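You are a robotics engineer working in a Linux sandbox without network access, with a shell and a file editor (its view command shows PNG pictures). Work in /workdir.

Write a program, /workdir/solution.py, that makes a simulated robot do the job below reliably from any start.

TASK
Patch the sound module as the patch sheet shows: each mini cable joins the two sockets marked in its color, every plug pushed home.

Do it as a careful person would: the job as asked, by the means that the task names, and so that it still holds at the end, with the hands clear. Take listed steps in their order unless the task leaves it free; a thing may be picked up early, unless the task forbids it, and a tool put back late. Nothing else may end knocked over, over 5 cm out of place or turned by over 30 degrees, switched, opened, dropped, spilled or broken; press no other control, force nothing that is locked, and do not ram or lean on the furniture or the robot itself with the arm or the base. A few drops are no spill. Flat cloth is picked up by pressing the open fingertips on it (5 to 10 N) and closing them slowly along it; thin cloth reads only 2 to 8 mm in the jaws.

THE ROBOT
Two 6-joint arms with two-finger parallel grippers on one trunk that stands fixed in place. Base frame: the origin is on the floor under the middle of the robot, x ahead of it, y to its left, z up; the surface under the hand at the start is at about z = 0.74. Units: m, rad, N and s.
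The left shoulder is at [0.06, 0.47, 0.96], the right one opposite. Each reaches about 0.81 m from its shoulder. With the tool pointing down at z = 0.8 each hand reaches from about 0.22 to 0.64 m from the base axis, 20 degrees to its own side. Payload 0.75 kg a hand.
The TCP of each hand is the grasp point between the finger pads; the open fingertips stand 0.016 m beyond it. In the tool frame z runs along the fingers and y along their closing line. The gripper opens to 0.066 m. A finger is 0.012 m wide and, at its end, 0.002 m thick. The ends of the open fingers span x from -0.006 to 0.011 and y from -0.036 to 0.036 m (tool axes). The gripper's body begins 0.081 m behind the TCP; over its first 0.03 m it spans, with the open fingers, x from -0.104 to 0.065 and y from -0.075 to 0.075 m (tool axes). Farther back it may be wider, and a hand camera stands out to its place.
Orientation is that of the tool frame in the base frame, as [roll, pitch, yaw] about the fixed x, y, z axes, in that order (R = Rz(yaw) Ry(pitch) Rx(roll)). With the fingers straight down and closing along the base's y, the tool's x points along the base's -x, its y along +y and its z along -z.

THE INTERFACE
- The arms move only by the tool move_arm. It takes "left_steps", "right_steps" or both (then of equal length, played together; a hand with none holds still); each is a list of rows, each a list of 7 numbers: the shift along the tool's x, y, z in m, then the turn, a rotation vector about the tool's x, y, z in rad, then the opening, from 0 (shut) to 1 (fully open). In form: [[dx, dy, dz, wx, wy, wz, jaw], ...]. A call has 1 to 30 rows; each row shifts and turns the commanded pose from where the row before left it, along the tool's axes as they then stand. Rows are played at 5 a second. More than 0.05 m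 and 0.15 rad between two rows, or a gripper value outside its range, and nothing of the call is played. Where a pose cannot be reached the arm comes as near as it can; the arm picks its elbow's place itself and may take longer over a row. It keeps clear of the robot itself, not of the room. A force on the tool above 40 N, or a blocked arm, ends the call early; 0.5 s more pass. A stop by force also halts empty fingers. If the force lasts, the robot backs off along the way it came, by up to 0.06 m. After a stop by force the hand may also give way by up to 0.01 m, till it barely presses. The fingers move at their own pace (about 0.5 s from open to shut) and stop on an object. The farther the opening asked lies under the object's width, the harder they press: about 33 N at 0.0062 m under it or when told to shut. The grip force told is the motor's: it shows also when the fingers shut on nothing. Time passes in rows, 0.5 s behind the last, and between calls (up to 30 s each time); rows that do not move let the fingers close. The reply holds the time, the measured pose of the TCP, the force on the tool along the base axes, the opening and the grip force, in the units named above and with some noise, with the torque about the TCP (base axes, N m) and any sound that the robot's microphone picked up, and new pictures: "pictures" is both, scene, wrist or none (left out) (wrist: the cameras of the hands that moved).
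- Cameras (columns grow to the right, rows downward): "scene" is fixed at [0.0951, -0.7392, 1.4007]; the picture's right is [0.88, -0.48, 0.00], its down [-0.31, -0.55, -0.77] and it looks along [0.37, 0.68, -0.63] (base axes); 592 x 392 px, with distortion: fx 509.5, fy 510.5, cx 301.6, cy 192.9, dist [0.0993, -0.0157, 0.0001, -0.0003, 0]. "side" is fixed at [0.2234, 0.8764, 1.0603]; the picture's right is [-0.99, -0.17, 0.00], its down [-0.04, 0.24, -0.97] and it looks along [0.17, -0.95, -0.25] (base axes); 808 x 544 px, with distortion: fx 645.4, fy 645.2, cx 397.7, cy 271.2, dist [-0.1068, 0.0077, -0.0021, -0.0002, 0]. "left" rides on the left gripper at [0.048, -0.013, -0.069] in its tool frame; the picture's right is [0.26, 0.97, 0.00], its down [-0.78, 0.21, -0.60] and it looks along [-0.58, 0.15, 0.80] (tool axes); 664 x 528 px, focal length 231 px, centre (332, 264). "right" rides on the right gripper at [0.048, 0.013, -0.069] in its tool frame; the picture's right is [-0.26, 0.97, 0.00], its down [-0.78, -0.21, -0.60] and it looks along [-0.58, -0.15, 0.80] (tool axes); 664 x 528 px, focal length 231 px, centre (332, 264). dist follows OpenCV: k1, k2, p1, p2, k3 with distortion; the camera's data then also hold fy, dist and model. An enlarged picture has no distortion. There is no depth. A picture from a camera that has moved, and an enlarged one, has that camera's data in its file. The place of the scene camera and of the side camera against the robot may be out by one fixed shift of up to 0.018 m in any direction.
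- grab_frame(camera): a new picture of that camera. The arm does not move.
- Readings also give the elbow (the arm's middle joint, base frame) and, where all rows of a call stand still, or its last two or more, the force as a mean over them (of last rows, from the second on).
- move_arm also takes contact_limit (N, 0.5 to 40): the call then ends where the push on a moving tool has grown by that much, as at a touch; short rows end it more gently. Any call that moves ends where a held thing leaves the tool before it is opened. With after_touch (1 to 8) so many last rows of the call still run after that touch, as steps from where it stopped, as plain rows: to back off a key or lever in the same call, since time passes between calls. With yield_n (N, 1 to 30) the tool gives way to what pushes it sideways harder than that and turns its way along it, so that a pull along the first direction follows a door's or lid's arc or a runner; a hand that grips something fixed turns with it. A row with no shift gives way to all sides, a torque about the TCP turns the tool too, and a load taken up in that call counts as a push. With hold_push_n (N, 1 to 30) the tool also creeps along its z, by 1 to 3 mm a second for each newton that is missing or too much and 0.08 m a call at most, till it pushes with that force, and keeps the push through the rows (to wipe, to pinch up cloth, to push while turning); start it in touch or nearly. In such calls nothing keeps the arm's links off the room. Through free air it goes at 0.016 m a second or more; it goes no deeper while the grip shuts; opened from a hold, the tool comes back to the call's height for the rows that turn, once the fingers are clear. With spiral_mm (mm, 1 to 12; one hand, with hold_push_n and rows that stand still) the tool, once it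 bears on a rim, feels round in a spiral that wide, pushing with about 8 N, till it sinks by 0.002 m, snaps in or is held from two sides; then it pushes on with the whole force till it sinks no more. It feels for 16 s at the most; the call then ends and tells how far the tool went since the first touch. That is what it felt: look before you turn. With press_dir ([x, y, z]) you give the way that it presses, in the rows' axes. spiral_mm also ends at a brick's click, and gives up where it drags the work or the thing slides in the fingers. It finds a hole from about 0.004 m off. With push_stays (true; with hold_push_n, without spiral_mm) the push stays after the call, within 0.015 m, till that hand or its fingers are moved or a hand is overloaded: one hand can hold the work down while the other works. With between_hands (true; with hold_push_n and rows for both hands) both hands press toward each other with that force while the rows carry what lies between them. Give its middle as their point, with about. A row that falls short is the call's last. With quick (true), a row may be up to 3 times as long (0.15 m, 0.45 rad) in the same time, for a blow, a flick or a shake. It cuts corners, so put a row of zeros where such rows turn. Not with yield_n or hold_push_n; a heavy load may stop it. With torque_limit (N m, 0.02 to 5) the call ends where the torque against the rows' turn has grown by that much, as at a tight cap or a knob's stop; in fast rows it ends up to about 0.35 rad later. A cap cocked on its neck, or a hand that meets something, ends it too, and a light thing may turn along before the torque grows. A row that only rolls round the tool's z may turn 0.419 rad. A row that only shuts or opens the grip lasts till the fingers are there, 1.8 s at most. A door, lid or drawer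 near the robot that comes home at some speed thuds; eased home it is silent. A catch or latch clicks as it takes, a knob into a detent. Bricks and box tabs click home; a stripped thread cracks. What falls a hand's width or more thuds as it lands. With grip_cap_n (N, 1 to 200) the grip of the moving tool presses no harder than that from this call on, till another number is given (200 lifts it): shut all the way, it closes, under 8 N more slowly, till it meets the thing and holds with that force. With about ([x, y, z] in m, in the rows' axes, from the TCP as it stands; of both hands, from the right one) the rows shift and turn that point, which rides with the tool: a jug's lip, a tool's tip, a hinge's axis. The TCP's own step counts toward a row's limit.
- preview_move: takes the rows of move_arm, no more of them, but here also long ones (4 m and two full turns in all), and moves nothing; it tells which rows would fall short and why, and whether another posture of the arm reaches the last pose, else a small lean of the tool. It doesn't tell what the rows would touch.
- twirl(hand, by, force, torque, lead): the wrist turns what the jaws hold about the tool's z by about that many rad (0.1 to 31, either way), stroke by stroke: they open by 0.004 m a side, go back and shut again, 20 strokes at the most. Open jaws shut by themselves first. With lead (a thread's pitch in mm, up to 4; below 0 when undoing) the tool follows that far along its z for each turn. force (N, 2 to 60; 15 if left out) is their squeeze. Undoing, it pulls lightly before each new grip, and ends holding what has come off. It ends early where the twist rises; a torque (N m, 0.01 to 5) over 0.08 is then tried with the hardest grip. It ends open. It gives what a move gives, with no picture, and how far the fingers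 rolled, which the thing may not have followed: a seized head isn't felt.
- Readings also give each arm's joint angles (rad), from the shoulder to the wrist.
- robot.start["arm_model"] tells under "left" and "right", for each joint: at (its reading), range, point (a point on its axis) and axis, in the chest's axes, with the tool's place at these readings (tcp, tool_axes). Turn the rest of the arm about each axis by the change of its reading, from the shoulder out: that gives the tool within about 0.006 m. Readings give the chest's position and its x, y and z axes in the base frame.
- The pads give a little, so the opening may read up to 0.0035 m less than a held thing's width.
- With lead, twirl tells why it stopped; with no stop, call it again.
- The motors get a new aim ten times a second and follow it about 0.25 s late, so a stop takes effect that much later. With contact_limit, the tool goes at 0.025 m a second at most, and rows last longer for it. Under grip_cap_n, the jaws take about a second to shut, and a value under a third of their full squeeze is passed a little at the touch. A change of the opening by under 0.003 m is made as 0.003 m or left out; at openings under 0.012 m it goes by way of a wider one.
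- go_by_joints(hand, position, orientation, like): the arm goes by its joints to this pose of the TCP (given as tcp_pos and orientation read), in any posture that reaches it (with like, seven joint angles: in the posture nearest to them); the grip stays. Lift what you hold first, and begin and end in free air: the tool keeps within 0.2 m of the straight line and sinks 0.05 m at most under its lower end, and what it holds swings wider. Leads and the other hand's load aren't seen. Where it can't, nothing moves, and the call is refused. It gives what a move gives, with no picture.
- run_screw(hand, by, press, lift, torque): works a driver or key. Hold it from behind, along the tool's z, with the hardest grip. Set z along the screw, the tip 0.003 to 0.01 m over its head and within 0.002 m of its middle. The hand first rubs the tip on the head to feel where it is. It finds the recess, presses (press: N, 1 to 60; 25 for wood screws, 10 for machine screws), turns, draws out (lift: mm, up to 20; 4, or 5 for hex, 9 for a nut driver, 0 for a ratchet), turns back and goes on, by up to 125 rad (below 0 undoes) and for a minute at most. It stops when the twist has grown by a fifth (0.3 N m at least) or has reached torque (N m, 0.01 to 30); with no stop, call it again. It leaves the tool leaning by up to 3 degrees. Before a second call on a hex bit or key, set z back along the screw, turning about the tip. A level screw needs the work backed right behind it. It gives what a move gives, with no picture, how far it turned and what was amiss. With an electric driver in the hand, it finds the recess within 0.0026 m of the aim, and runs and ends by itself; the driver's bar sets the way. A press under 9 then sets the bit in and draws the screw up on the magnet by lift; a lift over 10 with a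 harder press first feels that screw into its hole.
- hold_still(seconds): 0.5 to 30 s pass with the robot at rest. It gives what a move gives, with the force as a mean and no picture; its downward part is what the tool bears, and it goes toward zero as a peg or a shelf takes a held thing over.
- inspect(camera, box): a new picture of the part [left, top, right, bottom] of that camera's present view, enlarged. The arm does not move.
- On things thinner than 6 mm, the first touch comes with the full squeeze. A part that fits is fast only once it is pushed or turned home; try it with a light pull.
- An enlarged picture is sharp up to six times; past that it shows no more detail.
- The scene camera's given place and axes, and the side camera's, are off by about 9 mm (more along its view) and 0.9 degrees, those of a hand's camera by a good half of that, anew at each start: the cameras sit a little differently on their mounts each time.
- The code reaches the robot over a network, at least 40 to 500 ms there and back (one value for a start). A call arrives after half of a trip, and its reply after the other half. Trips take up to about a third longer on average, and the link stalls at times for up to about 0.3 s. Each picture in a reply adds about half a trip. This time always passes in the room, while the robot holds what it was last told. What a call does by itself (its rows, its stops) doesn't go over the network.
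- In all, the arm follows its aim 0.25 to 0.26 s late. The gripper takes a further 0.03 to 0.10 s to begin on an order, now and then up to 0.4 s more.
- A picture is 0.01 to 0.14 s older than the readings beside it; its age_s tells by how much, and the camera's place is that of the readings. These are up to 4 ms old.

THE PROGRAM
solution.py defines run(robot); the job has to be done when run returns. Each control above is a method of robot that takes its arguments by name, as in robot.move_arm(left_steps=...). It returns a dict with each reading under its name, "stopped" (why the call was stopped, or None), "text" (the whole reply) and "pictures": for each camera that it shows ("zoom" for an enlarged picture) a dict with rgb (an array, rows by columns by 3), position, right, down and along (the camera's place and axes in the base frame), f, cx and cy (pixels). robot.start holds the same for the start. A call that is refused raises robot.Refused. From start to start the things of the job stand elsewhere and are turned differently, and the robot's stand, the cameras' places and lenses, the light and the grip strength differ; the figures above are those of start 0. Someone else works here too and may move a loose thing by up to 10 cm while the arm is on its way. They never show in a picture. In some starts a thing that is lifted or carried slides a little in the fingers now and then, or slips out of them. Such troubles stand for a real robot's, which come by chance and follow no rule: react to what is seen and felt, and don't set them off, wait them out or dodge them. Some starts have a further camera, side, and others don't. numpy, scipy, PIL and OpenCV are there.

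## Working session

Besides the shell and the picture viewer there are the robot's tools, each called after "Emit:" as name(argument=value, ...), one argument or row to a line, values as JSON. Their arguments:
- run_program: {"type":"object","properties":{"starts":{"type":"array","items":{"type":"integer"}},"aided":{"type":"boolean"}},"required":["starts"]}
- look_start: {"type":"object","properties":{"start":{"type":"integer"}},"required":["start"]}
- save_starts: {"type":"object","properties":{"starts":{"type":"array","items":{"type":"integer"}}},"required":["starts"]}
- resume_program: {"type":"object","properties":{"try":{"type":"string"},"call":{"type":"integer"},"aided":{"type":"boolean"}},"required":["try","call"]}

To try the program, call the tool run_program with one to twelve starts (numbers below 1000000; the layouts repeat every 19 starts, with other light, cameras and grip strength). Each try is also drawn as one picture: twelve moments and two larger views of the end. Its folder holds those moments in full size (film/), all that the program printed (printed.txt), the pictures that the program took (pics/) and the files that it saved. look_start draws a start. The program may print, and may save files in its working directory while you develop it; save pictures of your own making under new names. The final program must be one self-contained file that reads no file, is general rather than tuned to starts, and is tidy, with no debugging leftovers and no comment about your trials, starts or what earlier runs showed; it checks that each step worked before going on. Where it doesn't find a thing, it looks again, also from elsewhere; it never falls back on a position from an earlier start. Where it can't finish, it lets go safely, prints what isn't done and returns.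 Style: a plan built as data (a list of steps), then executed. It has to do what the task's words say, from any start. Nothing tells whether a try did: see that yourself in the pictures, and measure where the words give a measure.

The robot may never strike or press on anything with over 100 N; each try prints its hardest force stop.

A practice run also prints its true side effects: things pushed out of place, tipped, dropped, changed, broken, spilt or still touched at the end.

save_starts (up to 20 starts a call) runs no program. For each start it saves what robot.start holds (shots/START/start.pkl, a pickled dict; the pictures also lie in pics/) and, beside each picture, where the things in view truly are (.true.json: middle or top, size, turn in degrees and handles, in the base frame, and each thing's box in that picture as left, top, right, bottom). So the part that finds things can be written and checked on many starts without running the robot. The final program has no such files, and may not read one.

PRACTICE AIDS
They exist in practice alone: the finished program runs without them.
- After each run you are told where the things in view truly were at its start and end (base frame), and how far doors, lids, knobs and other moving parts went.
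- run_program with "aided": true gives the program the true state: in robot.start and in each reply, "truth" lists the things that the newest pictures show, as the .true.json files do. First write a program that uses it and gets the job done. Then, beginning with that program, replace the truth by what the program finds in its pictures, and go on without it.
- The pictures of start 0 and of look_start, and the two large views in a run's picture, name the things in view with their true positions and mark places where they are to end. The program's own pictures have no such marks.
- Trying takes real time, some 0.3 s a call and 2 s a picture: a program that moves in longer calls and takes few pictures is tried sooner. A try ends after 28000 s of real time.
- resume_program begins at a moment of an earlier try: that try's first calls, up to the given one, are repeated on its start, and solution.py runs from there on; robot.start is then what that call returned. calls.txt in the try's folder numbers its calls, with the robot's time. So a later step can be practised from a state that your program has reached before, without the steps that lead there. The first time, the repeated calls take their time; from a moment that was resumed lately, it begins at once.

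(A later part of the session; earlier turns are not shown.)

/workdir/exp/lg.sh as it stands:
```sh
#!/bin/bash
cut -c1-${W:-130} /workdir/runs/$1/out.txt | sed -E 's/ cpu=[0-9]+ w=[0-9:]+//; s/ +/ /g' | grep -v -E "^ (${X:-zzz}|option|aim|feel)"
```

```bash
cd /workdir
for s in 7 9 ; do echo "=== $s"; W=110 exp/lg.sh 028_start$s; done
```

```text
=== 7
 order ('green', 'yellow', 'red', 'purple', 'blue', 'orange')
[8 t=10] pick green
 pick [0.44, inf, 0.43, inf] left [0.336 0.315 0.739] 85.0 0.029
 home [-40. 1.8 -1.3] 0.0 [-0.99 -0.14 -0.06] [ 1.3 -1.3 2.4]
 home [-18.1 0.4 -1.5] 0.0 [-0.99 -0.14 -0.05] [ 0.4 -0.9 1.8]
 home [-0.6 0.7 1.2] 0.0 [-0.99 -0.15 0. ] [-4. 1.3 1.3]
 touch 5.6 0.7553 [-12.1 4.5 17.2]
 shut 0.0096 [-0.1 0. -3.6]
 grip 0.86 [ 1.7 -4.6 -31.7] [81.8 -1. ]
[28 t=48] take_hanging right
 approach 0 20 0.034 [ 1.12 0.08 1.61 -0.61 0.72 0.36] [0.44 0.02 0.973] [ 0. -0. -1.]
 approach -30 -20 0.039 [ 0.95 0.26 1.43 -0.3 0.59 0.96] [0.471 0.032 0.991] [-0.06 0.08 -1. ]
 home [-49. -5.4 48.5] 2.4 [-0.03 0.08 -1. ] [-2.6 -4.7 -1.6]
 home [-12.8 0.6 15.4] 2.5 [-0.04 0.09 -1. ] [-3.9 -4.6 -1.5]
 home [4.5 0.7 0.3] 4.8 [-0. 0.1 -1. ] [-2.3 -4.3 -0.5]
 home [-2.2 -0.3 1. ] 0.0 [-0.16 0.06 -0.98] [4.9 5.3 1. ]
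 shut 0.0099 [3.2 1.8 0.8]
 grip 0.65 [ 0.4 -4.2 -34.5] [41.7 3.4]
[42 t=70] take_hanging right
 stretched [0.004 0.012 0.24 ] 0.0106 [0.9 1.8 4.3] [ 2.4 -4.2 -0.9]
 approach 10 -20 0.037 [ 0.67 0.41 1.24 0.74 0.87 -0.54] [0.467 0.042 0.981] [-0.02 0.02 -1. ]
 home [-48.6 4.4 62. ] 3.7 [ 0.03 0.06 -1. ] [-6.7 -2.9 -1.3]
 home [-12. 5.5 11.7] 3.8 [-0.03 -0.04 -1. ] [-4.9 -4.4 -1.4]
 home [-1.4 -0.2 -0.3] 2.5 [ 0.01 0.04 -1. ] [-4.8 -3.9 -0.5]
 shut 0.0096 [-5.5 -4.1 -0.1]
 grip 0.97 [ 0.8 0.1 -31.4] [47.5 -6.5]
[57 t=91] take_hanging right
 stretched [0.009 0.006 0.233] 0.0106 [0. 0.5 2.6] [-2.6 4.1 -4.1]
 approach 0 -20 0.035 [ 0.74 0.3 1.42 0.61 0.66 -0.33] [0.464 0.032 0.976] [-0.01 0.02 -1. ]
 home [-52.7 -4.5 58.9] 3.8 [ 0.05 0.04 -1. ] [-4.5 -3.4 -1.1]
 home [-9.8 2.8 14.2] 4.0 [ 0.05 0.05 -1. ] [-3.8 -4.9 -0.7]
 home [-1.4 2. -3.1] 0.4 [ 0.01 0.01 -1. ] [-3.9 -4.8 0.1]
 home [-0.9 -0.6 -2.6] 0.0 [-0.02 -0.02 -1. ] [-3.9 -4.9 -0.9]
 shut 0.0096 [-4.5 -3.8 -0.6]
 grip 0.87 [ 1.2 1.3 -29.8] [45. -7.]
[74 t=113] take_hanging right
 stretched [0.004 0.013 0.242] 0.0102 [ 0.6 -0.2 1.8] [ 2.9 -5.3 2. ]
 approach -10 20 0.036 [ 1.14 0.35 1.44 -0.98 0.69 0.85] [0.465 0.053 0.98 ] [ 0.1 0.12 -0.99]
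 home [-55.8 6.3 37.6] 4.6 [ 0.01 0.09 -1. ] [-0.1 1.2 2.3]
 home [-10.6 -4.6 17.1] 9.1 [-0.05 0.05 -1. ] [-3. -5. -0.4]
 home [ 0.9 -5.5 1.3] 1.2 [-0.03 0.05 -1. ] [-4.6 -7. -1.5]
 shut 0.0096 [-2.2 -2.9 0.4]
 grip 0.75 [ 1.7 1.8 -30.2] [43.5 8.9]
[89 t=132] take_hanging right
 stretched [0.004 0.004 0.234] 0.0106 [0.8 1.8 3.1] [-1. 0.5 -1.1]
 approach 10 -20 0.036 [ 0.67 0.29 1.5 0.9 0.69 -0.8 ] [0.462 0.029 0.973] [ 0.09 0.07 -0.99]
 home [-49.4 -3.2 58.8] 6.0 [ 0.1 0.17 -0.98] [0.3 0.5 1.7]
 home [-19.1 4.7 12.4] 8.9 [ 0.04 0.03 -1. ] [-0.3 -0.8 1.7]
 home [ 0.7 -1.6 -2.9] 2.2 [ 0.03 -0. -1. ] [-4.7 -4.1 0. ]
 shut 0.0096 [-2.8 -1.7 1.1]
 grip 0.97 [ 1.4 1.8 -28.5] [50.3 -7.6]
green: the plugs sit badly in the hands
[104 t=153] recover green
 grip 0.81 [ 2. -6. -32.4] [ 86. -11.8]
 grip 0.9 [ 1.4 1.6 -28.5] [51.3 -7.4]
[108 t=156] take_hanging right
 stretched [0.003 0.013 0.242] 0.0106 [0.1 0.2 1.6] [ 2.3 -4.8 2.2]
 approach 30 20 0.032 [ 0.82 0.24 1.53 0.46 0.54 -1.08] [0.45 0.032 0.969] [ 0.03 -0.01 -1. ]
 home [-54.3 -2.1 43.7] 7.3 [ 0.09 0.11 -0.99] [4.3 4. 0.5]
 home [-18.6 5. 15.9] 7.4 [ 0.03 -0.01 -1. ] [-3. -3.4 0.3]
 home [-1.1 -2.9 -5.5] 2.8 [ 0.05 0.03 -1. ] [-4.5 -4.8 -1.3]
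 home [ 0.4 -0.6 -0.5] 0.0 [ 0.03 -0.02 -1. ] [-4.1 -4.6 -1. ]
 shut 0.0096 [ 0.4 0.2 -0.3]
 grip 0.88 [ 1.5 1.8 -30.4] [43.5 7.3]
[125 t=177] take_hanging right
 stretched [0.011 0.004 0.234] 0.0106 [0. 0.7 3.1] [-3.7 4.1 -5. ]
 approach 10 -20 0.035 [ 0.67 0.3 1.54 0.95 0.63 -0.89] [0.47 0.029 0.963] [ 0.13 0.07 -0.99]
 home [-45. 10.4 52. ] 3.6 [ 0.08 0.04 -1. ] [4.4 4.5 0.4]
 home [-22.4 0.5 17. ] 3.7 [ 0.08 0.03 -1. ] [-4.2 -3.8 0.5]
 home [-0.5 1.6 -3.2] 12.8 [ 0. -0.09 -1. ] [-3.4 -3.7 -0.4]
 home [ 0.9 -2.7 -2.2] 0.0 [ 0.1 0.04 -0.99] [-5.7 -5.5 -0.6]
 shut 0.0096 [-3. -2.2 0.4]
 grip 0.97 [ 1.1 1.3 -27.5] [41.6 -5.6]
[142 t=200] take_hanging right
 stretched [0.007 0.008 0.237] 0.0106 [-2.3 -3.6 2. ] [-3.2 3. -6.8]
 approach -20 20 0.038 [ 1.21 0.46 1.21 -0.91 0.98 0.83] [0.455 0.049 0.978] [ 0.07 0.04 -1. ]
 home [-53.3 0.1 42.9] 2.9 [ 0. 0.05 -1. ] [-2.1 -5.1 -0.6]
 home [-11.3 -2. 14.6] 1.3 [ 0.07 0.07 -0.99] [-3.5 -6.3 -0.4]
 home [-2. -1.6 1.2] 5.0 [-0.03 0.04 -1. ] [-2.7 -6.3 0.2]
 shut 0.0096 [-1.7 -3.3 0.3]
 grip 0.78 [ 1.8 2.4 -30.5] [47.5 10.6]
[157 t=220] take_hanging right
 stretched [0.003 0.011 0.243] 0.0102 [0.4 1.2 4.2] [ 3.4 -5.1 1.7]
 approach -20 20 0.039 [ 1.2 0.5 1.1 -0.85 1.09 0.7 ] [0.459 0.039 0.982] [ 0.04 -0.04 -1. ]
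 home [-55.4 2.7 37.4] 2.0 [ 0.03 0.04 -1. ] [-3. -6.2 -3.1]
 home [-10.5 0.3 14.4] 2.4 [ 0.04 0.04 -1. ] [-2.6 -6.3 -0.7]
 home [ 1. 2.8 -0.3] 0.3 [-0. 0.03 -1. ] [-3.4 -6.4 -2.1]
 shut 0.0077 [-2.1 -3.3 -0.1]
 grip 0.81 [ 2.6 6. -29.4] [47.1 6.8]
[172 t=241] take_hanging right
 stretched [0.008 0.007 0.234] 0.0083 [0.1 1. 3.2] [-3.5 2.8 -4.1]
 approach 10 -20 0.038 [ 0.67 0.28 1.61 1.07 0.59 -1.03] [0.467 0.028 0.964] [ 0.17 0.11 -0.98]
 home [-52.1 12.9 58.3] 16.5 [ 0.03 -0.12 -0.99] [5.4 3.4 0.3]
 home [-13.7 -0.5 6. ] 9.9 [ 0.09 0.03 -1. ] [-4.8 -4.9 -0.4]
 home [-0.9 2.1 4.1] 0.3 [ 0.09 0.03 -1. ] [5.8 5.7 0.4]
 home [ 0.7 -0.6 1.9] 0.0 [ 0.09 0.02 -1. ] [0.2 0.9 2.4]
 shut 0.0096 [1. 1.1 1.8]
 grip 0.94 [ 0.9 0.7 -32.5] [51.1 -7.4]
green: the plugs sit badly in the hands
[189 t=265] recover green
 grip 0.74 [ 2.4 -8.6 -31.6] [ 99.8 -159.9]
 grip 0.97 [ 0.9 0.5 -32.6] [51.9 -7. ]
end 17:49:54 268.3 set()
=== 9
 order ('green', 'blue', 'yellow', 'red', 'purple', 'orange')
[8 t=10] pick green
 pick [1.01, inf, 1.82, inf] left [0.391 0.335 0.741] 95.0 0.025
 home [-41.6 5.1 -1.9] 0.0 [-1. 0.05 -0.02] [1.4 0.6 2.1]
 home [-12.6 0.8 1.3] 0.0 [-1. 0.06 -0.05] [ 0.3 -0.4 2.4]
 home [-7.2 2. -6.7] 0.0 [-0.99 0.08 -0.14] [ 0.2 -1.2 1.5]
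 home [1.2 0. 1.9] 0.0 [-1. 0.06 -0.06] [-4. 0.4 2. ]
 touch 0.9 0.7572 [-17.9 4.6 23.2]
 shut 0.0094 [ 0.1 -0.7 -2.7]
 grip 0.78 [ 2.7 -6.5 -29.6] [ 104.3 -169.7]
[26 t=41] take_hanging right
 approach -10 20 0.034 [ 1.46 -0.05 1.77 -0.81 0.91 0.72] [0.31 0.02 0.973] [ 0. -0. -1.]
 approach 20 20 0.032 [ 1.18 0.1 1.3 -0.26 1.08 -0.41] [0.336 0.006 1.057] [ 0.1 -0.3 -0.95]
 home [-46.1 2.5 51.7] 8.3 [ 0.09 -0.44 -0.89] [-1.7 -5.7 -3.7]
 not seen 0.025
 home [-42.4 7.6 46.5] 0.3 [ 0.17 -0.45 -0.88] [-2. -5.6 -3.1]
 home [-19.8 -29.1 12.3] 1.3 [ 0.13 -0.42 -0.9 ] [0.4 0.7 1.5]
 not seen 0.025
 home [-21.1 -31.4 18.3] 0.0 [ 0.23 -0.47 -0.85] [-0.3 0.2 1.3]
 not seen 0.025
 home [-19.6 -34.3 18.7] 0.0 [ 0.35 -0.46 -0.82] [-3.8 -6.5 -4.3]
 not seen 0.025
green: the right hand pushes the green plug away
[49 t=72] recover green
 grip 0.77 [ 2.5 -5.1 -31. ] [ 99.4 -173.9]
[53 t=76] take_hanging right
 approach -10 10 0.072 [ 1.4 -0.18 2.4 -2.13 0.61 2.19] [0.31 0.02 0.973] [ 0. -0. -1.]
 approach -20 0 0.07 [ 1.4 0.11 2.07 -2. 0.87 1.8 ] [0.353 0.022 1.027] [ 0.4 -0.27 -0.88]
 not seen 0.045
 home [-47.9 -2.4 19.3] 2.8 [ 0.37 -0.32 -0.87] [ 0.2 -3.7 0.7]
 not seen 0.025
 home [-42.6 -0.3 2.4] 8.7 [ 0.29 -0.39 -0.87] [-1.2 -3.7 0.6]
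 home [-0.2 -4.1 13.4] 6.0 [ 0.22 -0.47 -0.86] [-2.2 -5.3 -0.6]
 home [ 1.3 1. -0.3] 0.0 [ 0.23 -0.45 -0.87] [-1.5 -5.4 -0.4]
 shut 0.0072 [-1.3 -3.9 0.6]
 grip 0 [ -1.2 -4. -19.9] [65.8 -3.9]
[71 t=100] take_hanging right
 stretched [0.006 0.01 0.237] 0.0076 [0.4 0.4 3.5] [ 1.9 -3. 0.3]
 approach -30 20 0.041 [ 1.51 0.42 1.28 -1.07 1.35 0.92] [0.336 0.026 1. ] [ 0.2 -0.15 -0.97]
 home [-46.4 -10.3 56.5] 9.9 [ 0.08 -0.27 -0.96] [-0.1 -5.8 -1.5]
 home [-14.1 -0.7 14. ] 0.7 [ 0.08 -0.27 -0.96] [-1.2 -7.5 -1.7]
 home [ 1.7 -0.9 -1.6] 3.3 [ 0.02 -0.29 -0.96] [-0.8 1.9 2.8]
 shut 0.0096 [-0.6 -2.5 -0.1]
 grip 0.64 [ 1.3 1.4 -28.5] [53.4 8.9]
[86 t=119] take_hanging left
 stretched [ 0.008 -0.001 0.236] 0.0104 [-3.7 3.1 4.7] [-1.6 -3.5 -4.2]
 not seen 0.045
 approach -30 30 0.037 [-0.78 0.44 1.06 -0.86 1.33 0.77] [ 0.315 -0.07 1.023] [ 0.13 -0.01 -0.99]
 home [-19.5 8.9 76.5] 8.6 [ 0.08 0.13 -0.99] [ 0.3 0.4 -2.1]
 home [-11.8 -6. 13. ] 1.9 [ 0.17 0.1 -0.98] [ 0.8 -1.7 2.6]
 home [-0.9 -7.8 1.1] 1.4 [ 0.14 0.16 -0.98] [ 5.5 -5.7 1.6]
 home [-0.9 -0.8 2.6] 0.0 [ 0.12 0.14 -0.98] [ 5.8 -6.3 1.8]
 shut 0.0092 [ 4.3 -5.6 0.9]
 grip 0.94 [ -0.8 0.6 -31.8] [48.2 -1. ]
[105 t=148] hover
[105 t=148] spread
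 hover 5.21 0.03
 panel [17.5 -0.4 -3.7] 283 0.85
 panel [17.5 -0.8 -5. ] 135 0.92
[111 t=159] enter ('left', (1, 1), 48)
 grip 0.94 [ -0.6 -0.8 -32.7] [44.9 0. ]
 pin [ 0.8 0.9 26.1] [-0.3 -2. ] 238 0.82 [-4.1 1.6 1.6] 2
 grip 0.94 [ -0.5 -0.8 -33.2] [42.1 0.8]
 pin [ 1.3 -1.4 8.4] [ 0.9 -1.6] 211 0.8 [-3.8 2.7 1.2] 3
 try [-2.5 0. ]
 grip 0.94 [ -0.5 -0.9 -33. ] [43.9 0.5]
 pin [1.4 0.6 5.6] [ 0.5 -1.4] 195 0.75 [-0.5 0. 0.8] 4
 grip 0.88 [ 0.2 -3.2 -31.7] [63.5 -1.8]
 pin [-4.6 4. -1.2] [-4.9 16.1] 169 0.72 [-5.1 1.2 9.3] 1
 grip 0.97 [ -0.1 -1.7 -31.4] [66.2 -3.2]
 pin [-2.3 -0.6 31.4] [-0.1 1.1] 229 0.81 [ 1.7 -1.1 2.2] 2
 grip 0.84 [ 0.1 -2.5 -31.4] [65.8 -2.8]
 pin [1.3 0.3 9.9] [-0.3 0.8] 194 0.74 [-2.7 1.5 2.4] 3
 try [-2. 0.]
 grip 0.94 [ -0.2 -1.2 -31.2] [61.9 -1.7]
 pin [ 2.9 -1. 11.1] [ 0.2 -0.8] 211 0.77 [-2.1 0. 3.2] 4
 grip 0.97 [ -0.2 -1.3 -30.7] [74.8 -5.1]
 pin [-0.3 3.1 0. ] [-5.1 6.8] 173 0.69 [-3.5 1.8 12.2] 1
 grip 0.97 [ -0.1 -1.5 -30.4] [77.8 -8.2]
 pin [ 2.3 2. 32.8] [0.1 1.6] 204 0.77 [ 2.4 -2.2 -4.5] 2
green: the green plug has shifted in the left hand
[129 t=184] recover green
 grip 0.91 [ -0.1 -1.1 -30.6] [73.5 -3.7]
 grip 0.9 [ 1.5 3. -28. ] [50.2 2.4]
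[134 t=188] take_hanging left
 stretched [ 0.01 -0.003 0.244] 0.0106 [ 0.6 -1.3 3.6] [-3.6 -2.4 -6.7]
 approach -10 20 0.041 [-0.75 0.23 1.46 -0.82 0.99 0.56] [ 0.342 -0.036 0.995] [-0.15 0. -0.99]
 home [-57.2 -14.8 48. ] 0.5 [-0.15 0.02 -0.99] [-4.7 3.3 -2.1]
 home [-10.9 -1.5 14.7] 2.4 [-0.14 -0.02 -0.99] [-4.3 5. -1.1]
 home [1.9 1.6 0.2] 0.9 [-0.15 0. -0.99] [-3.6 5.1 -1.6]
 shut 0.0094 [-2.1 2.5 -0.3]
 grip 0.97 [ -1.4 2.6 -31.4] [49.3 8.2]
[149 t=211] hover
[149 t=211] spread
 hover 5.46 0.026
 panel [17.2 -0.3 -3.9] 288 0.89
 panel [18.3 -0.9 -4.3] 152 0.88
[156 t=226] enter ('left', (1, 1), 48)
 grip 1.0 [ -1.2 1.8 -31.8] [46.1 7.3]
 pin [ 0.4 0.2 27.8] [-0.5 -2. ] 231 0.83 [-3.9 1.4 1.4] 2
 grip 0.94 [ -0.7 -0.1 -32.7] [48.9 6.6]
 pin [ 1.4 -1.3 7.4] [ 0. -1.2] 221 0.79 [-2.3 1.6 1.2] 3
 try [-2.5 0. ]
 grip 0.97 [ -0.7 -0.3 -32.7] [49.6 6.4]
 pin [1.2 1.4 4.4] [-1. 0.9] 208 0.76 [-0.1 -0.3 0.1] 4
 grip 0.94 [ -1.2 0.7 -31.4] [60.2 -5.3]
 pin [-7. 1.9 -1.1] [-12.5 9.7] 194 0.72 [-2.5 0. 6.3] 1
 grip 0.97 [ -1.3 1.1 -31.4] [65. -8.4]
 pin [-0.2 -1. 33. ] [-0.4 2.1] 237 0.83 [ 3.5 -2.3 -4.4] 2
 grip 0.97 [ -1.3 1. -31.3] [60.5 -5.7]
 pin [ 0. -2. 9.9] [ 0.8 -1.8] 218 0.78 [ 1.5 -2.1 1.7] 3
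 try [-2. 0.]
 grip 0.94 [ -1.4 1.2 -31.2] [62.9 -6.5]
 pin [2.6 2.9 5.1] [0.2 0.2] 225 0.79 [-1.1 2.4 1.1] 4
 grip 0.97 [ -1.4 1.4 -31.3] [62.6 -6.8]
 pin [ 3.1 -1. 11.3] [ 0.3 -0.9] 218 0.77 [-1.2 0.5 3.1] 5
 grip 1.0 [ -1.9 2.9 -30.3] [68.8 -6.6]
 pin [-1.4 2.1 0.1] [-3.3 2.9] 206 0.77 [-2.1 2.8 9.9] 1
 try [-4.5 0. ]
 grip 0.94 [ -1.8 2.8 -30.7] [72.5 -9.1]
 pin [ 4.5 0.7 16.6] [-1.9 3.9] 210 0.77 [-1.2 1.1 -4. ] 2
 grip 0.96 [ -2.2 4.2 -29.8] [72.7 1.1]
 pin [ 2.6 2.6 -0.1] [-2.6 4.3] 187 0.72 [-2.5 3.7 16.1] 1
 try [0. 0.]
 grip 0.96 [ -2.4 4.9 -29.8] [72.6 2.1]
 pin [7.7 1.9 8.8] [-0.9 3.9] 184 0.71 [-0.1 -0.6 -4.6] 2
 grip 0.7 [ -2.2 4.2 -29.8] [73.5 0.9]
 pin [ 6.5 -4.3 18.9] [-0.2 1.9] 200 0.78 [ 0.4 0. -3.1] 3
 STOPPED 183 stopped in row 13 (left hand): the force on the tool passed its limit at 42 N (the readings are
green: the left hand has met something
[183 t=264] recover green
 grip 0.85 [ -2.4 5. -29.9] [75. 2.2]
 grip 0.97 [ 1.3 2.6 -28.2] [53.3 -0.4]
end 17:56:55 268.0 set()
```

```bash
cd /workdir; for s in 12 17 ; do echo "=== $s"; W=110 exp/lg.sh 028_start$s; done
```

```text
=== 12
 order ('green', 'yellow', 'red', 'purple', 'blue', 'orange')
[8 t=10] pick green
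 pick [1.39, 9.38, 0.58, inf] left [0.436 0.149 0.741] 85.0 0.029
 not seen 0.025
 home [-34. 0.9 -6.4] 0.0 [-1. 0.07 -0.04] [0.9 0.4 2.5]
 home [-12.1 4.9 -6.8] 0.0 [-1. 0.06 0.07] [-5.7 4.4 1.9]
 home [ 5.4 -1. 4.4] 0.0 [-1. 0.06 0.07] [-6.7 4.9 1.8]
 home [-7.1 1.4 -3.3] 0.0 [-1. 0.06 0.04] [ 7.7 -5.5 -2.3]
 not seen 0.025
 home [ 4.7 -0.5 3.1] 0.0 [-1. 0.06 0.06] [-7.7 4.7 4.8]
 home [-3.4 -0.5 -4.1] 0.0 [-1. 0.05 0.06] [ 6.2 -4.9 -2.4]
 touch 3.5 0.7583 [-10.2 8. 11.3]
 shut 0.0097 [ 0.4 -1.3 -2.5]
 grip 0 [ 1.7 -3.3 -27.7] [82.7 17.2]
[34 t=50] take_hanging right
 approach 0 20 0.034 [ 1.12 0.08 1.62 -0.61 0.72 0.36] [0.439 0.02 0.973] [ 0. -0. -1.]
 approach 10 -20 0.04 [ 0.56 0.22 1.43 0.75 1.01 -0.51] [ 0.441 -0.038 0.996] [-0.13 -0.02 -0.99]
 home [-53.8 11.4 60.5] 1.3 [-0.1 -0.06 -0.99] [-5.3 -1.6 -0.9]
 home [-43.8 3.8 10.6] 0.1 [-0.11 -0.05 -0.99] [-2.4 -3. -0.7]
 home [-10.8 -0.9 15.1] 5.4 [-0.07 0.04 -1. ] [-4.4 -3.4 -1.5]
 home [-2.3 -1.3 2.4] 0.0 [-0.06 0.06 -1. ] [5.6 4.2 0. ]
 home [ 1.5 -1.6 -1.7] 0.0 [-0.02 0.12 -0.99] [-3.1 -2.9 0.6]
 shut 0.009 [-3.9 -3.6 0.1]
 grip 0.93 [ 1.5 1.5 -29.1] [52.7 -4.4]
[50 t=74] take_hanging left
 stretched [ 0.011 -0. 0.228] 0.0106 [ 1.6 -1.8 5.7] [-2.5 -2.5 -6.1]
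 not seen 0.045
 approach 30 30 0.037 [-0.94 0.31 1.35 0.56 0.67 -1.07] [0.521 0.003 1.002] [ 0.13 0.21 -0.97]
 not seen 0.045
 home [-13.9 -30.7 75.1] 3.6 [ 0.17 0.14 -0.98] [ 0.3 -0.5 -2.9]
 not seen 0.025
 home [ -5.3 -34.9 25.4] 2.2 [ 0.1 -0. -0.99] [-2.3 5.3 -0.1]
 not seen 0.025
 home [ -2.9 -37.5 21.6] 0.1 [ 0.02 -0.15 -0.99] [-2.2 6.4 -0.8]
 not seen 0.025
 home [ -2.3 -37.8 21.1] 0.0 [ 0.02 -0.19 -0.98] [-1.4 6.4 0.4]
 not seen 0.025
green: the left hand pushes the green plug away
[78 t=113] recover green
 grip 0.9 [ 1.7 2.4 -28.7] [50.3 -5. ]
[82 t=117] take_hanging left
 approach 20 0 0.07 [-1.25 0.08 2.08 1.89 0.7 -2.19] [ 0.439 -0.02 0.973] [ 0. -0. -1.]
 not seen 0.07
 not seen 0.06
 not seen 0.11
 approach 40 0 0.07 [-1.43 0.24 1.5 1.36 1.18 -1.65] [ 0.439 -0.02 1.073] [ 0. -0. -1.]
 not seen 0.07
 not seen 0.06
 approach 10 -10 0.072 [-1.1 0.23 2. 2.19 0.68 -1.89] [0.467 0.009 0.973] [ 0.24 0.25 -0.94]
 home [-92.9 15.1 -7.8] 1.4 [ 0.18 0.21 -0.96] [ 2.2 -4.3 -1.6]
 home [-21.3 -3.6 1.3] 9.6 [ 0.05 0.29 -0.96] [-3.3 3.9 0.6]
 home [ 9.9 -6. 4.7] 10.8 [-0.11 0.36 -0.93] [-2.9 4.7 -0.3]
 home [ 5.3 -6.7 2.8] 0.0 [-0.06 0.33 -0.94] [-3.2 6.7 -0.6]
 home [-1.1 0.4 0. ] 0.0 [-0.07 0.33 -0.94] [ 3.9 -6.5 -0.7]
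 shut 0.0094 [ 2.2 -5.2 -0.1]
 grip 0 [ 0.9 -3.2 -23.4] [17.8 6.9]
[109 t=152] take_hanging left
 stretched [0.016 0.007 0.232] 0.0108 [ 0.5 -1.1 4.1] [-4.1 -2.9 -5.6]
 not seen 0.045
 approach 30 30 0.031 [-0.92 0.38 1.26 0.5 0.75 -1.02] [0.53 0.006 0.98 ] [ 0.06 0.25 -0.97]
 not seen 0.045
 home [ -4.9 -25.3 58.5] 9.5 [-0.07 0.32 -0.94] [-3.7 4.7 -1.8]
 home [-14. -9.3 20.8] 4.2 [-0.04 0.23 -0.97] [-2.8 6.5 -2. ]
 home [ 6.9 9.9 -1.5] 13.1 [ 0.1 0.22 -0.97] [-4.2 6.5 -0.7]
 home [-5.4 6.3 0.9] 0.0 [ 0.05 0.24 -0.97] [ 4.9 -7.8 0.5]
 home [-1.4 -0. -0.1] 0.0 [ 0. 0.25 -0.97] [ 0.9 -3. -0.1]
 shut 0.0097 [ 0.9 -2.3 -0.2]
 grip 0.88 [ -0.7 0.2 -29.3] [58.8 0.4]
[132 t=182] hover
[132 t=182] spread
 hover 5.52 0.023
 panel [0.7 4.5 9. ] 276 0.89
 panel [ 3.8 13.6 3.3] 313 0.96
[139 t=196] enter ('left', (1, 1), 48)
 grip 0.97 [ -0.5 -1.1 -29.5] [58.4 -0.7]
 pin [ 2. -4.4 26. ] [-1.2 -0.2] 251 0.83 [-5.9 4.2 1.2] 2
 grip 0.94 [ -0.5 -1.7 -29.7] [56. 0.3]
 pin [-1.2 1.8 6.6] [-0.5 -0. ] 262 0.81 [ 0.1 -1.2 0.6] 3
 try [-2.5 0. ]
 grip 0.97 [ -0.6 -0.9 -29.4] [59.1 -0.4]
 pin [ 0.5 -0.5 -4.4] [-1. -1.8] 239 0.8 [-3.6 3.8 5. ] 4
 wiggle
 grip 0.94 [ -0.5 -1.7 -29.4] [63.1 -2.6]
 pin [ 1.4 -1.6 -4.7] [-1.5 -2.1] 239 0.81 [-6.9 5.3 7.8] 5
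[147 t=208] enter ('right', (1, 2), 48)
 grip 0.96 [ 2. 2.8 -28.5] [51.7 -3.8]
 pin [ 1.9 -4.4 27.3] [0. 0.4] 122 0.83 [-3.1 -3.9 2.1] 3
 grip 0.84 [ 1.6 1.6 -29.6] [42.4 -4.8]
 pin [ 5.6 -0.8 6.8] [8.4 1. ] 129 0.85 [-2.5 -3.7 1.4] 1
 grip 0.9 [ 1.8 2.4 -28.8] [50.5 -3.9]
 pin [-3.4 3. 17.1] [-7.2 0.3] 127 0.81 [-0.5 0.3 -2.9] 1
 grip 0.9 [ 1.5 1.1 -29.3] [50.7 -3.6]
 pin [-2.3 -4.5 1.7] [-1. -1.2] 140 0.79 [1.1 1.7 1.2] 2
 try [-2.5 0. ]
 grip 0.84 [ 1.7 1.9 -29.3] [45.3 -4.4]
 pin [ 0.1 -2.3 11.4] [ 1.2 -0.3] 132 0.87 [ 2. 2.7 -3.4] 3
 grip 0.93 [ 1.6 1.1 -29.3] [53.3 -3.3]
 pin [-0.5 1.2 13.2] [-0. -0.8] 137 0.86 [-0.6 -0.6 -1.7] 4
 grip 0.89 [ 2. 1.7 -29. ] [62.6 -2.8]
 pin [-3.8 -2. -0.7] [-10. -5.] 131 0.79 [-2.6 -3.7 7.7] 1
 grip 0.96 [ 2.3 3.4 -28.8] [64.1 -1.9]
 pin [-0.8 -4.4 28.5] [-1.3 -0.8] 123 0.87 [ 3.8 3.3 -3.6] 2
 grip 1.0 [ 1.8 1.1 -29.3] [63.8 -1.6]
 pin [2.6 0.3 7.6] [ 0.7 -0.1] 139 0.9 [-1.5 -3.5 2.2] 3
 try [-2. 0.]
 grip 0.97 [ 2.2 2.8 -29.3] [67.4 -1.2]
 pin [ 3. 2.9 18.3] [-0.3 0.7] 129 0.84 [ 1. 2.2 -3.4] 4
 grip 0.89 [ 2.2 2.6 -29.2] [67. -1.1]
 pin [-1.9 1.8 14.2] [-3.7 -0.1] 138 0.87 [ 1.3 0.3 -2.3] 5
 grip 0.93 [ 2.1 1.3 -29.6] [70.9 1.3]
 pin [-0.4 0.1 -5. ] [-5.5 -2.4] 147 0.72 [-3.5 -3.6 6.4] 1
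 wiggle
 grip 0.96 [ 2.8 3.7 -29.3] [70.7 -2.1]
 pin [-1.4 -0.2 -4.6] [-4.1 -4.1] 138 0.67 [-5.9 -6.2 8.1] 1
[173 t=242] push_home ('right', (1, 2), 48)
 grip 0.93 [ 3.1 4.8 -28.9] [68.6 -4.1]
 pin [-1.4 -0.3 -4.6] [-2.9 -4.1] 146 0.69 [-5.9 -6.2 8.1] 2
 STOPPED 175 stopped in row 5 (right hand): the force on the tool passed its limit at 44 N (the readings are
 push 30 False [-0.1 -1.3 -9.4] [-7. -5.7 9.2]
 grip 0.93 [ 3.1 4.6 -28.4] [66.5 -1.8]
 pin [ 0.2 -0.3 -9.6] [-0.2 -2.7] 143 0.72 [-7. -5.7 9.2] 1
 STOPPED 177 stopped in row 4 (right hand): the force on the tool passed its limit at 48 N (the readings are
 push 37 False [-0.2 -0.7 -4.4] [-4.3 -3.4 6. ]
 grip 0.86 [ 3. 4.6 -28.2] [65.5 -0.8]
 pin [ 0.5 -0.3 -9.9] [ 0. -2.2] 133 0.64 [-4.3 -3.4 6. ] 2
green: the green plug did not go home
[180 t=251] recover green
end 17:54:59 253.6 set()
=== 17
 order ('green', 'yellow', 'red', 'purple', 'blue', 'orange')
[8 t=10] pick green
 pick [0.99, inf, 0.37, inf] left [0.266 0.347 0.74 ] 85.0 0.029
 home [-37.3 -1.3 2.6] 0.0 [-0.99 0.05 -0.15] [ 0.7 -0.6 2.4]
 home [-2.2 -0.8 -4.1] 0.0 [-1. 0.03 -0.01] [1.9 0.1 1.1]
 home [0.9 0.9 4.1] 0.0 [-1. 0.04 0.01] [-3.2 1.8 2.8]
 home [-0.6 0.5 1.3] 0.0 [-1. 0.04 -0.02] [ 3. -2.2 -2.3]
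 touch 3.9 0.7563 [-10.4 6.2 27.4]
 STOPPED 20 stopped in row 1 (left hand): the force on the tool passed its limit at 43 N (the readings are f
 neighbour 0.0168
 touch 6.1 0.7562 [-8.1 4.9 18.7]
 shut 0.0094 [ 1.1 0.2 -3.5]
 grip 0.89 [ 2.2 -5.6 -29.8] [80.3 1.7]
[31 t=44] take_hanging right
 approach -10 20 0.034 [ 1.37 0.02 1.69 -0.8 0.91 0.69] [0.354 0.02 0.973] [ 0. -0. -1.]
 approach -40 -20 0.041 [ 1.2 0.08 1.7 -0.88 0.68 1.6 ] [0.393 0.011 0.999] [ 0.07 0.05 -1. ]
 home [-46.8 -2.1 53.1] 0.3 [ 0.06 0.03 -1. ] [-0.2 0.1 2.2]
 home [-11.3 2.8 12.3] 0.9 [ 0.08 0.04 -1. ] [-2.9 -5.2 -0.6]
 home [1.6 0.8 0.1] 1.2 [ 0.04 0.03 -1. ] [-2.5 -4.8 -0.4]
 shut 0.0094 [-2.1 -4.7 0.1]
 grip 0.83 [ 1.3 3.3 -31.5] [49.2 -7.4]
[43 t=63] take_hanging left
 stretched [ 0.006 -0.003 0.242] 0.0105 [-0.4 -1.4 2.7] [2.4 5.7 0.9]
 approach 20 -20 0.041 [-1.46 0.4 1.34 1.06 1.25 -0.75] [ 0.358 -0.023 0.988] [ 0.22 0.25 -0.94]
 home [-53.4 11. 49.4] 4.2 [ 0.28 0.23 -0.93] [-0.3 5.7 -0.9]
 home [-12.7 1. 15.3] 8.6 [ 0.35 0.2 -0.92] [-0.4 2.6 0. ]
 home [-2.3 -3.6 -0. ] 1.7 [ 0.32 0.21 -0.93] [ 1.7 -6.4 -0.7]
 shut 0.0094 [ 1.7 -6.5 -1.1]
 grip 0.76 [ -0.8 -0.6 -30.3] [52.5 -3.2]
[58 t=87] hover
[58 t=87] spread
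 hover 4.28 0.027
 panel [-7.1 -9. -3.3] 291 0.87
 panel [-2.3 4. 2.8] 279 0.95
[64 t=100] enter ('left', (1, 1), 48)
 grip 0.88 [ -0.7 -0.7 -30.9] [44.5 0.4]
 pin [ 2.1 -5.1 27. ] [ 4. -7.2] 275 0.82 [-2.8 1. 2.2] 1
 grip 0.85 [ -0.5 -2.2 -31. ] [50.6 -1.6]
 pin [0.2 1. 8.4] [-1.1 3.1] 234 0.8 [-3.3 2.3 2.2] 2
 try [-2.5 0. ]
 grip 0.9 [ 0.2 -3.6 -29.9] [64.7 0.2]
 pin [-2.5 2.4 -1.5] [-7.5 17.6] 216 0.78 [-1.8 -1.3 7.3] 1
 grip 0.97 [ -0.1 -2.7 -29.8] [70.3 -3.3]
 pin [-1.5 1.6 29.3] [-2. 2.6] 246 0.81 [ 1.7 -1.6 1.1] 2
 grip 1.0 [ -0.1 -2. -29.8] [64.1 1.1]
 pin [ 3.1 -0.7 9.1] [ 0.6 -1.3] 192 0.73 [-2.6 0. 3.4] 3
 try [-2. 0.]
 grip 0.9 [ 0.4 -2.8 -27.5] [74.5 0.1]
 pin [-2.4 1.2 1.2] [-3.4 4.1] 148 0.54 [-5.1 1.9 10.2] 1
 try [-4.5 0. ]
 grip 0.89 [ 0.1 -1.2 -28.1] [73.1 3.4]
 pin [ 3.7 -1.1 18.2] [-0.1 2.2] 209 0.75 [ 0.6 -1.6 -3.4] 1
 grip 0.97 [ 0.4 -2.6 -28. ] [72.3 3.6]
 pin [ 2.7 1.8 11.1] [-0.3 4.1] 197 0.75 [ 1.1 -0.9 -4.7] 2
 grip 0.82 [ 0.5 -2.1 -26.9] [69.7 12.4]
 pin [3.7 2.1 2.4] [ 0.7 -0.8] 149 0.53 [-8.5 9.1 22.8] 1
 try [0. 0.]
 grip 0.78 [ 0.4 -1.6 -26.6] [76.3 15. ]
 pin [7.4 2.9 9.6] [0.4 2. ] 171 0.7 [ 1.1 0.8 -4.6] 2
 grip 0.86 [ 1. -4.9 -26.5] [ 89.5 -56.4]
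 pin [ 5.9 1. 23.8] [-7.5 12.4] 182 0.71 [ 2.8 -0.4 -4.3] 1
 grip 0.93 [ 0.9 -4.2 -28.6] [80.3 8.1]
 pin [ 17. -10.3 51.3] [ 0.6 -3. ] 117 0.62 [ 1.8 -0.5 -3.9] 1
 grip 1.0 [ 0.4 -2.8 -29.2] [75.6 8.1]
 pin [ 20.2 -15.6 79.4] [ 4.9 -6.4] 30 0.8 [-0.4 -0.3 -3.8] 2
green: row 1 steps farther than a row can; nothing moved
[91 t=133] recover green
 grip 0.87 [ 0.4 -3.1 -28.4] [84.5 -0.6]
 grip 0.97 [ 1. 2. -32.1] [49.4 -6. ]
[95 t=136] take_hanging left
 stretched [ 0.009 -0.009 0.247] 0.0105 [-2.1 2.4 2.5] [-0.5 0.1 -1.9]
 approach 10 -20 0.041 [-1.42 0.24 1.56 1.05 0.99 -0.72] [ 0.348 -0.031 0.989] [ 0.22 0.16 -0.96]
 home [-60.9 16. 48.1] 2.1 [ 0.24 0.16 -0.96] [-0.5 4.9 -1.2]
 home [-14.7 -0.3 15.1] 0.1 [ 0.22 0.18 -0.96] [-1.9 5.5 -1.1]
 home [ 1.7 0.1 -1.3] 1.5 [ 0.25 0.17 -0.95] [-1.9 5.8 -1. ]
 shut 0.0082 [-1.3 6.2 0.3]
 grip 0.91 [ -2.1 3.4 -30.1] [50. -5.2]
[110 t=161] hover
[110 t=161] spread
 hover 4.69 0.024
 panel [-7.5 -8.6 -3.6] 284 0.84
 panel [-1.3 4.1 4. ] 283 0.95
[116 t=173] enter ('left', (1, 1), 48)
 grip 0.85 [ -2. 1.9 -30.6] [55.8 -6.9]
 pin [ 0.3 -0.9 24.6] [-1.1 2.8] 245 0.83 [-2.8 0.5 0.9] 2
 grip 0.94 [ -2. 1.4 -30.7] [53.2 -5.7]
 pin [-1.3 0.8 7.6] [-0.6 0.9] 226 0.78 [ 2.3 -1.4 1.6] 3
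 try [-2.5 0. ]
 grip 0.97 [ -2.1 1.3 -30.7] [52. -3.9]
 pin [4.1 1.3 5.9] [ 1.4 -0.2] 232 0.8 [-1.8 0.2 0.9] 1
 grip 0.94 [ -2. 1.1 -30.7] [52.9 -4.3]
 pin [0.1 0.7 6. ] [1. 0.1] 232 0.8 [-1. 0.3 1.1] 2
 grip 1.0 [ -2.2 3. -30. ] [58.2 -4.1]
 pin [ 0.8 -2. -1.8] [-0.8 -1.5] 212 0.77 [-3.9 3.7 9.8] 3
 try [-2. 0.]
 grip 0.9 [ -2.1 2.6 -30.1] [59.1 -4.5]
 pin [ 7.6 -2.6 17.8] [0.8 0.6] 257 0.83 [ 1. 0.5 -3.4] 4
 grip 0.86 [ -2.1 2.7 -29.9] [58.2 -4. ]
 pin [ 5.2 1.3 17.2] [0.8 4.3] 261 0.84 [ 2.3 -0.5 -3.2] 5
 grip 0.97 [ -2.2 2.8 -30.1] [58.3 -4. ]
 pin [ 4.9 -1.8 20.2] [1. 3.2] 263 0.85 [ 1.1 0.3 -3.1] 6
 grip 0.76 [ -2.2 2.5 -30.4] [71. -5.9]
 pin [-1.2 3. -0.8] [-4.4 14.4] 211 0.77 [-2. 1.9 10.6] 1
 grip 0.86 [ -2.2 2.3 -30. ] [68. -3.5]
 pin [ 0.3 0.1 28. ] [ 0.1 -1.2] 226 0.8 [ 1.6 -0.7 1.6] 2
 grip 0.93 [ -2. 1.5 -30. ] [71.6 -5.3]
 pin [-0.1 0.2 8.8] [-0. 0.6] 194 0.73 [-3.1 1.7 1.9] 3
 try [-4.5 0. ]
 grip 0.93 [ -1.8 0.1 -29.9] [73.3 -7.9]
 pin [ 2.7 -1.2 18.3] [0.8 0.6] 222 0.76 [ 0.8 -0.3 -3.7] 4
 grip 1.0 [ -2.1 1.6 -29.9] [69. -3.1]
 pin [ 2.9 1.7 12.3] [0.4 2. ] 207 0.75 [ 1.7 -0.6 -3. ] 5
 grip 0.89 [ -2.7 3.8 -28.9] [74.1 5.6]
 pin [-1.6 3.8 0.9] [-1.5 3.7] 154 0.6 [-4.7 2.2 18.2] 1
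 try [0. 0.]
 grip 0.75 [ -2.6 3.1 -29.1] [74.8 4.4]
 pin [1.5 2. 7.7] [-0.8 3.6] 188 0.72 [-0.7 0.7 -3.4] 2
 grip 0.96 [ -3.5 6.7 -29. ] [70.4 8.6]
 pin [ 8.2 -1.7 20.5] [ 2.6 -3.6] 184 0.74 [ 2.4 -1.2 -3.2] 1
 grip 0.89 [ -2.5 2.6 -28.9] [72.7 3.7]
 pin [ 8.2 -5.1 25. ] [ 2. -3.7] 190 0.75 [-0.3 0.1 -2.5] 2
 STOPPED 151 stopped in row 10 (left hand): the force on the tool passed its limit at 42 N (the readings are
green: the left hand has met something
[151 t=216] recover green
 grip 0.72 [ -2.6 2.5 -28.9] [77.7 -1.3]
 grip 0.93 [ 1. 1.9 -32.1] [50.3 -5.1]
end 17:50:10 220.1 set()
```

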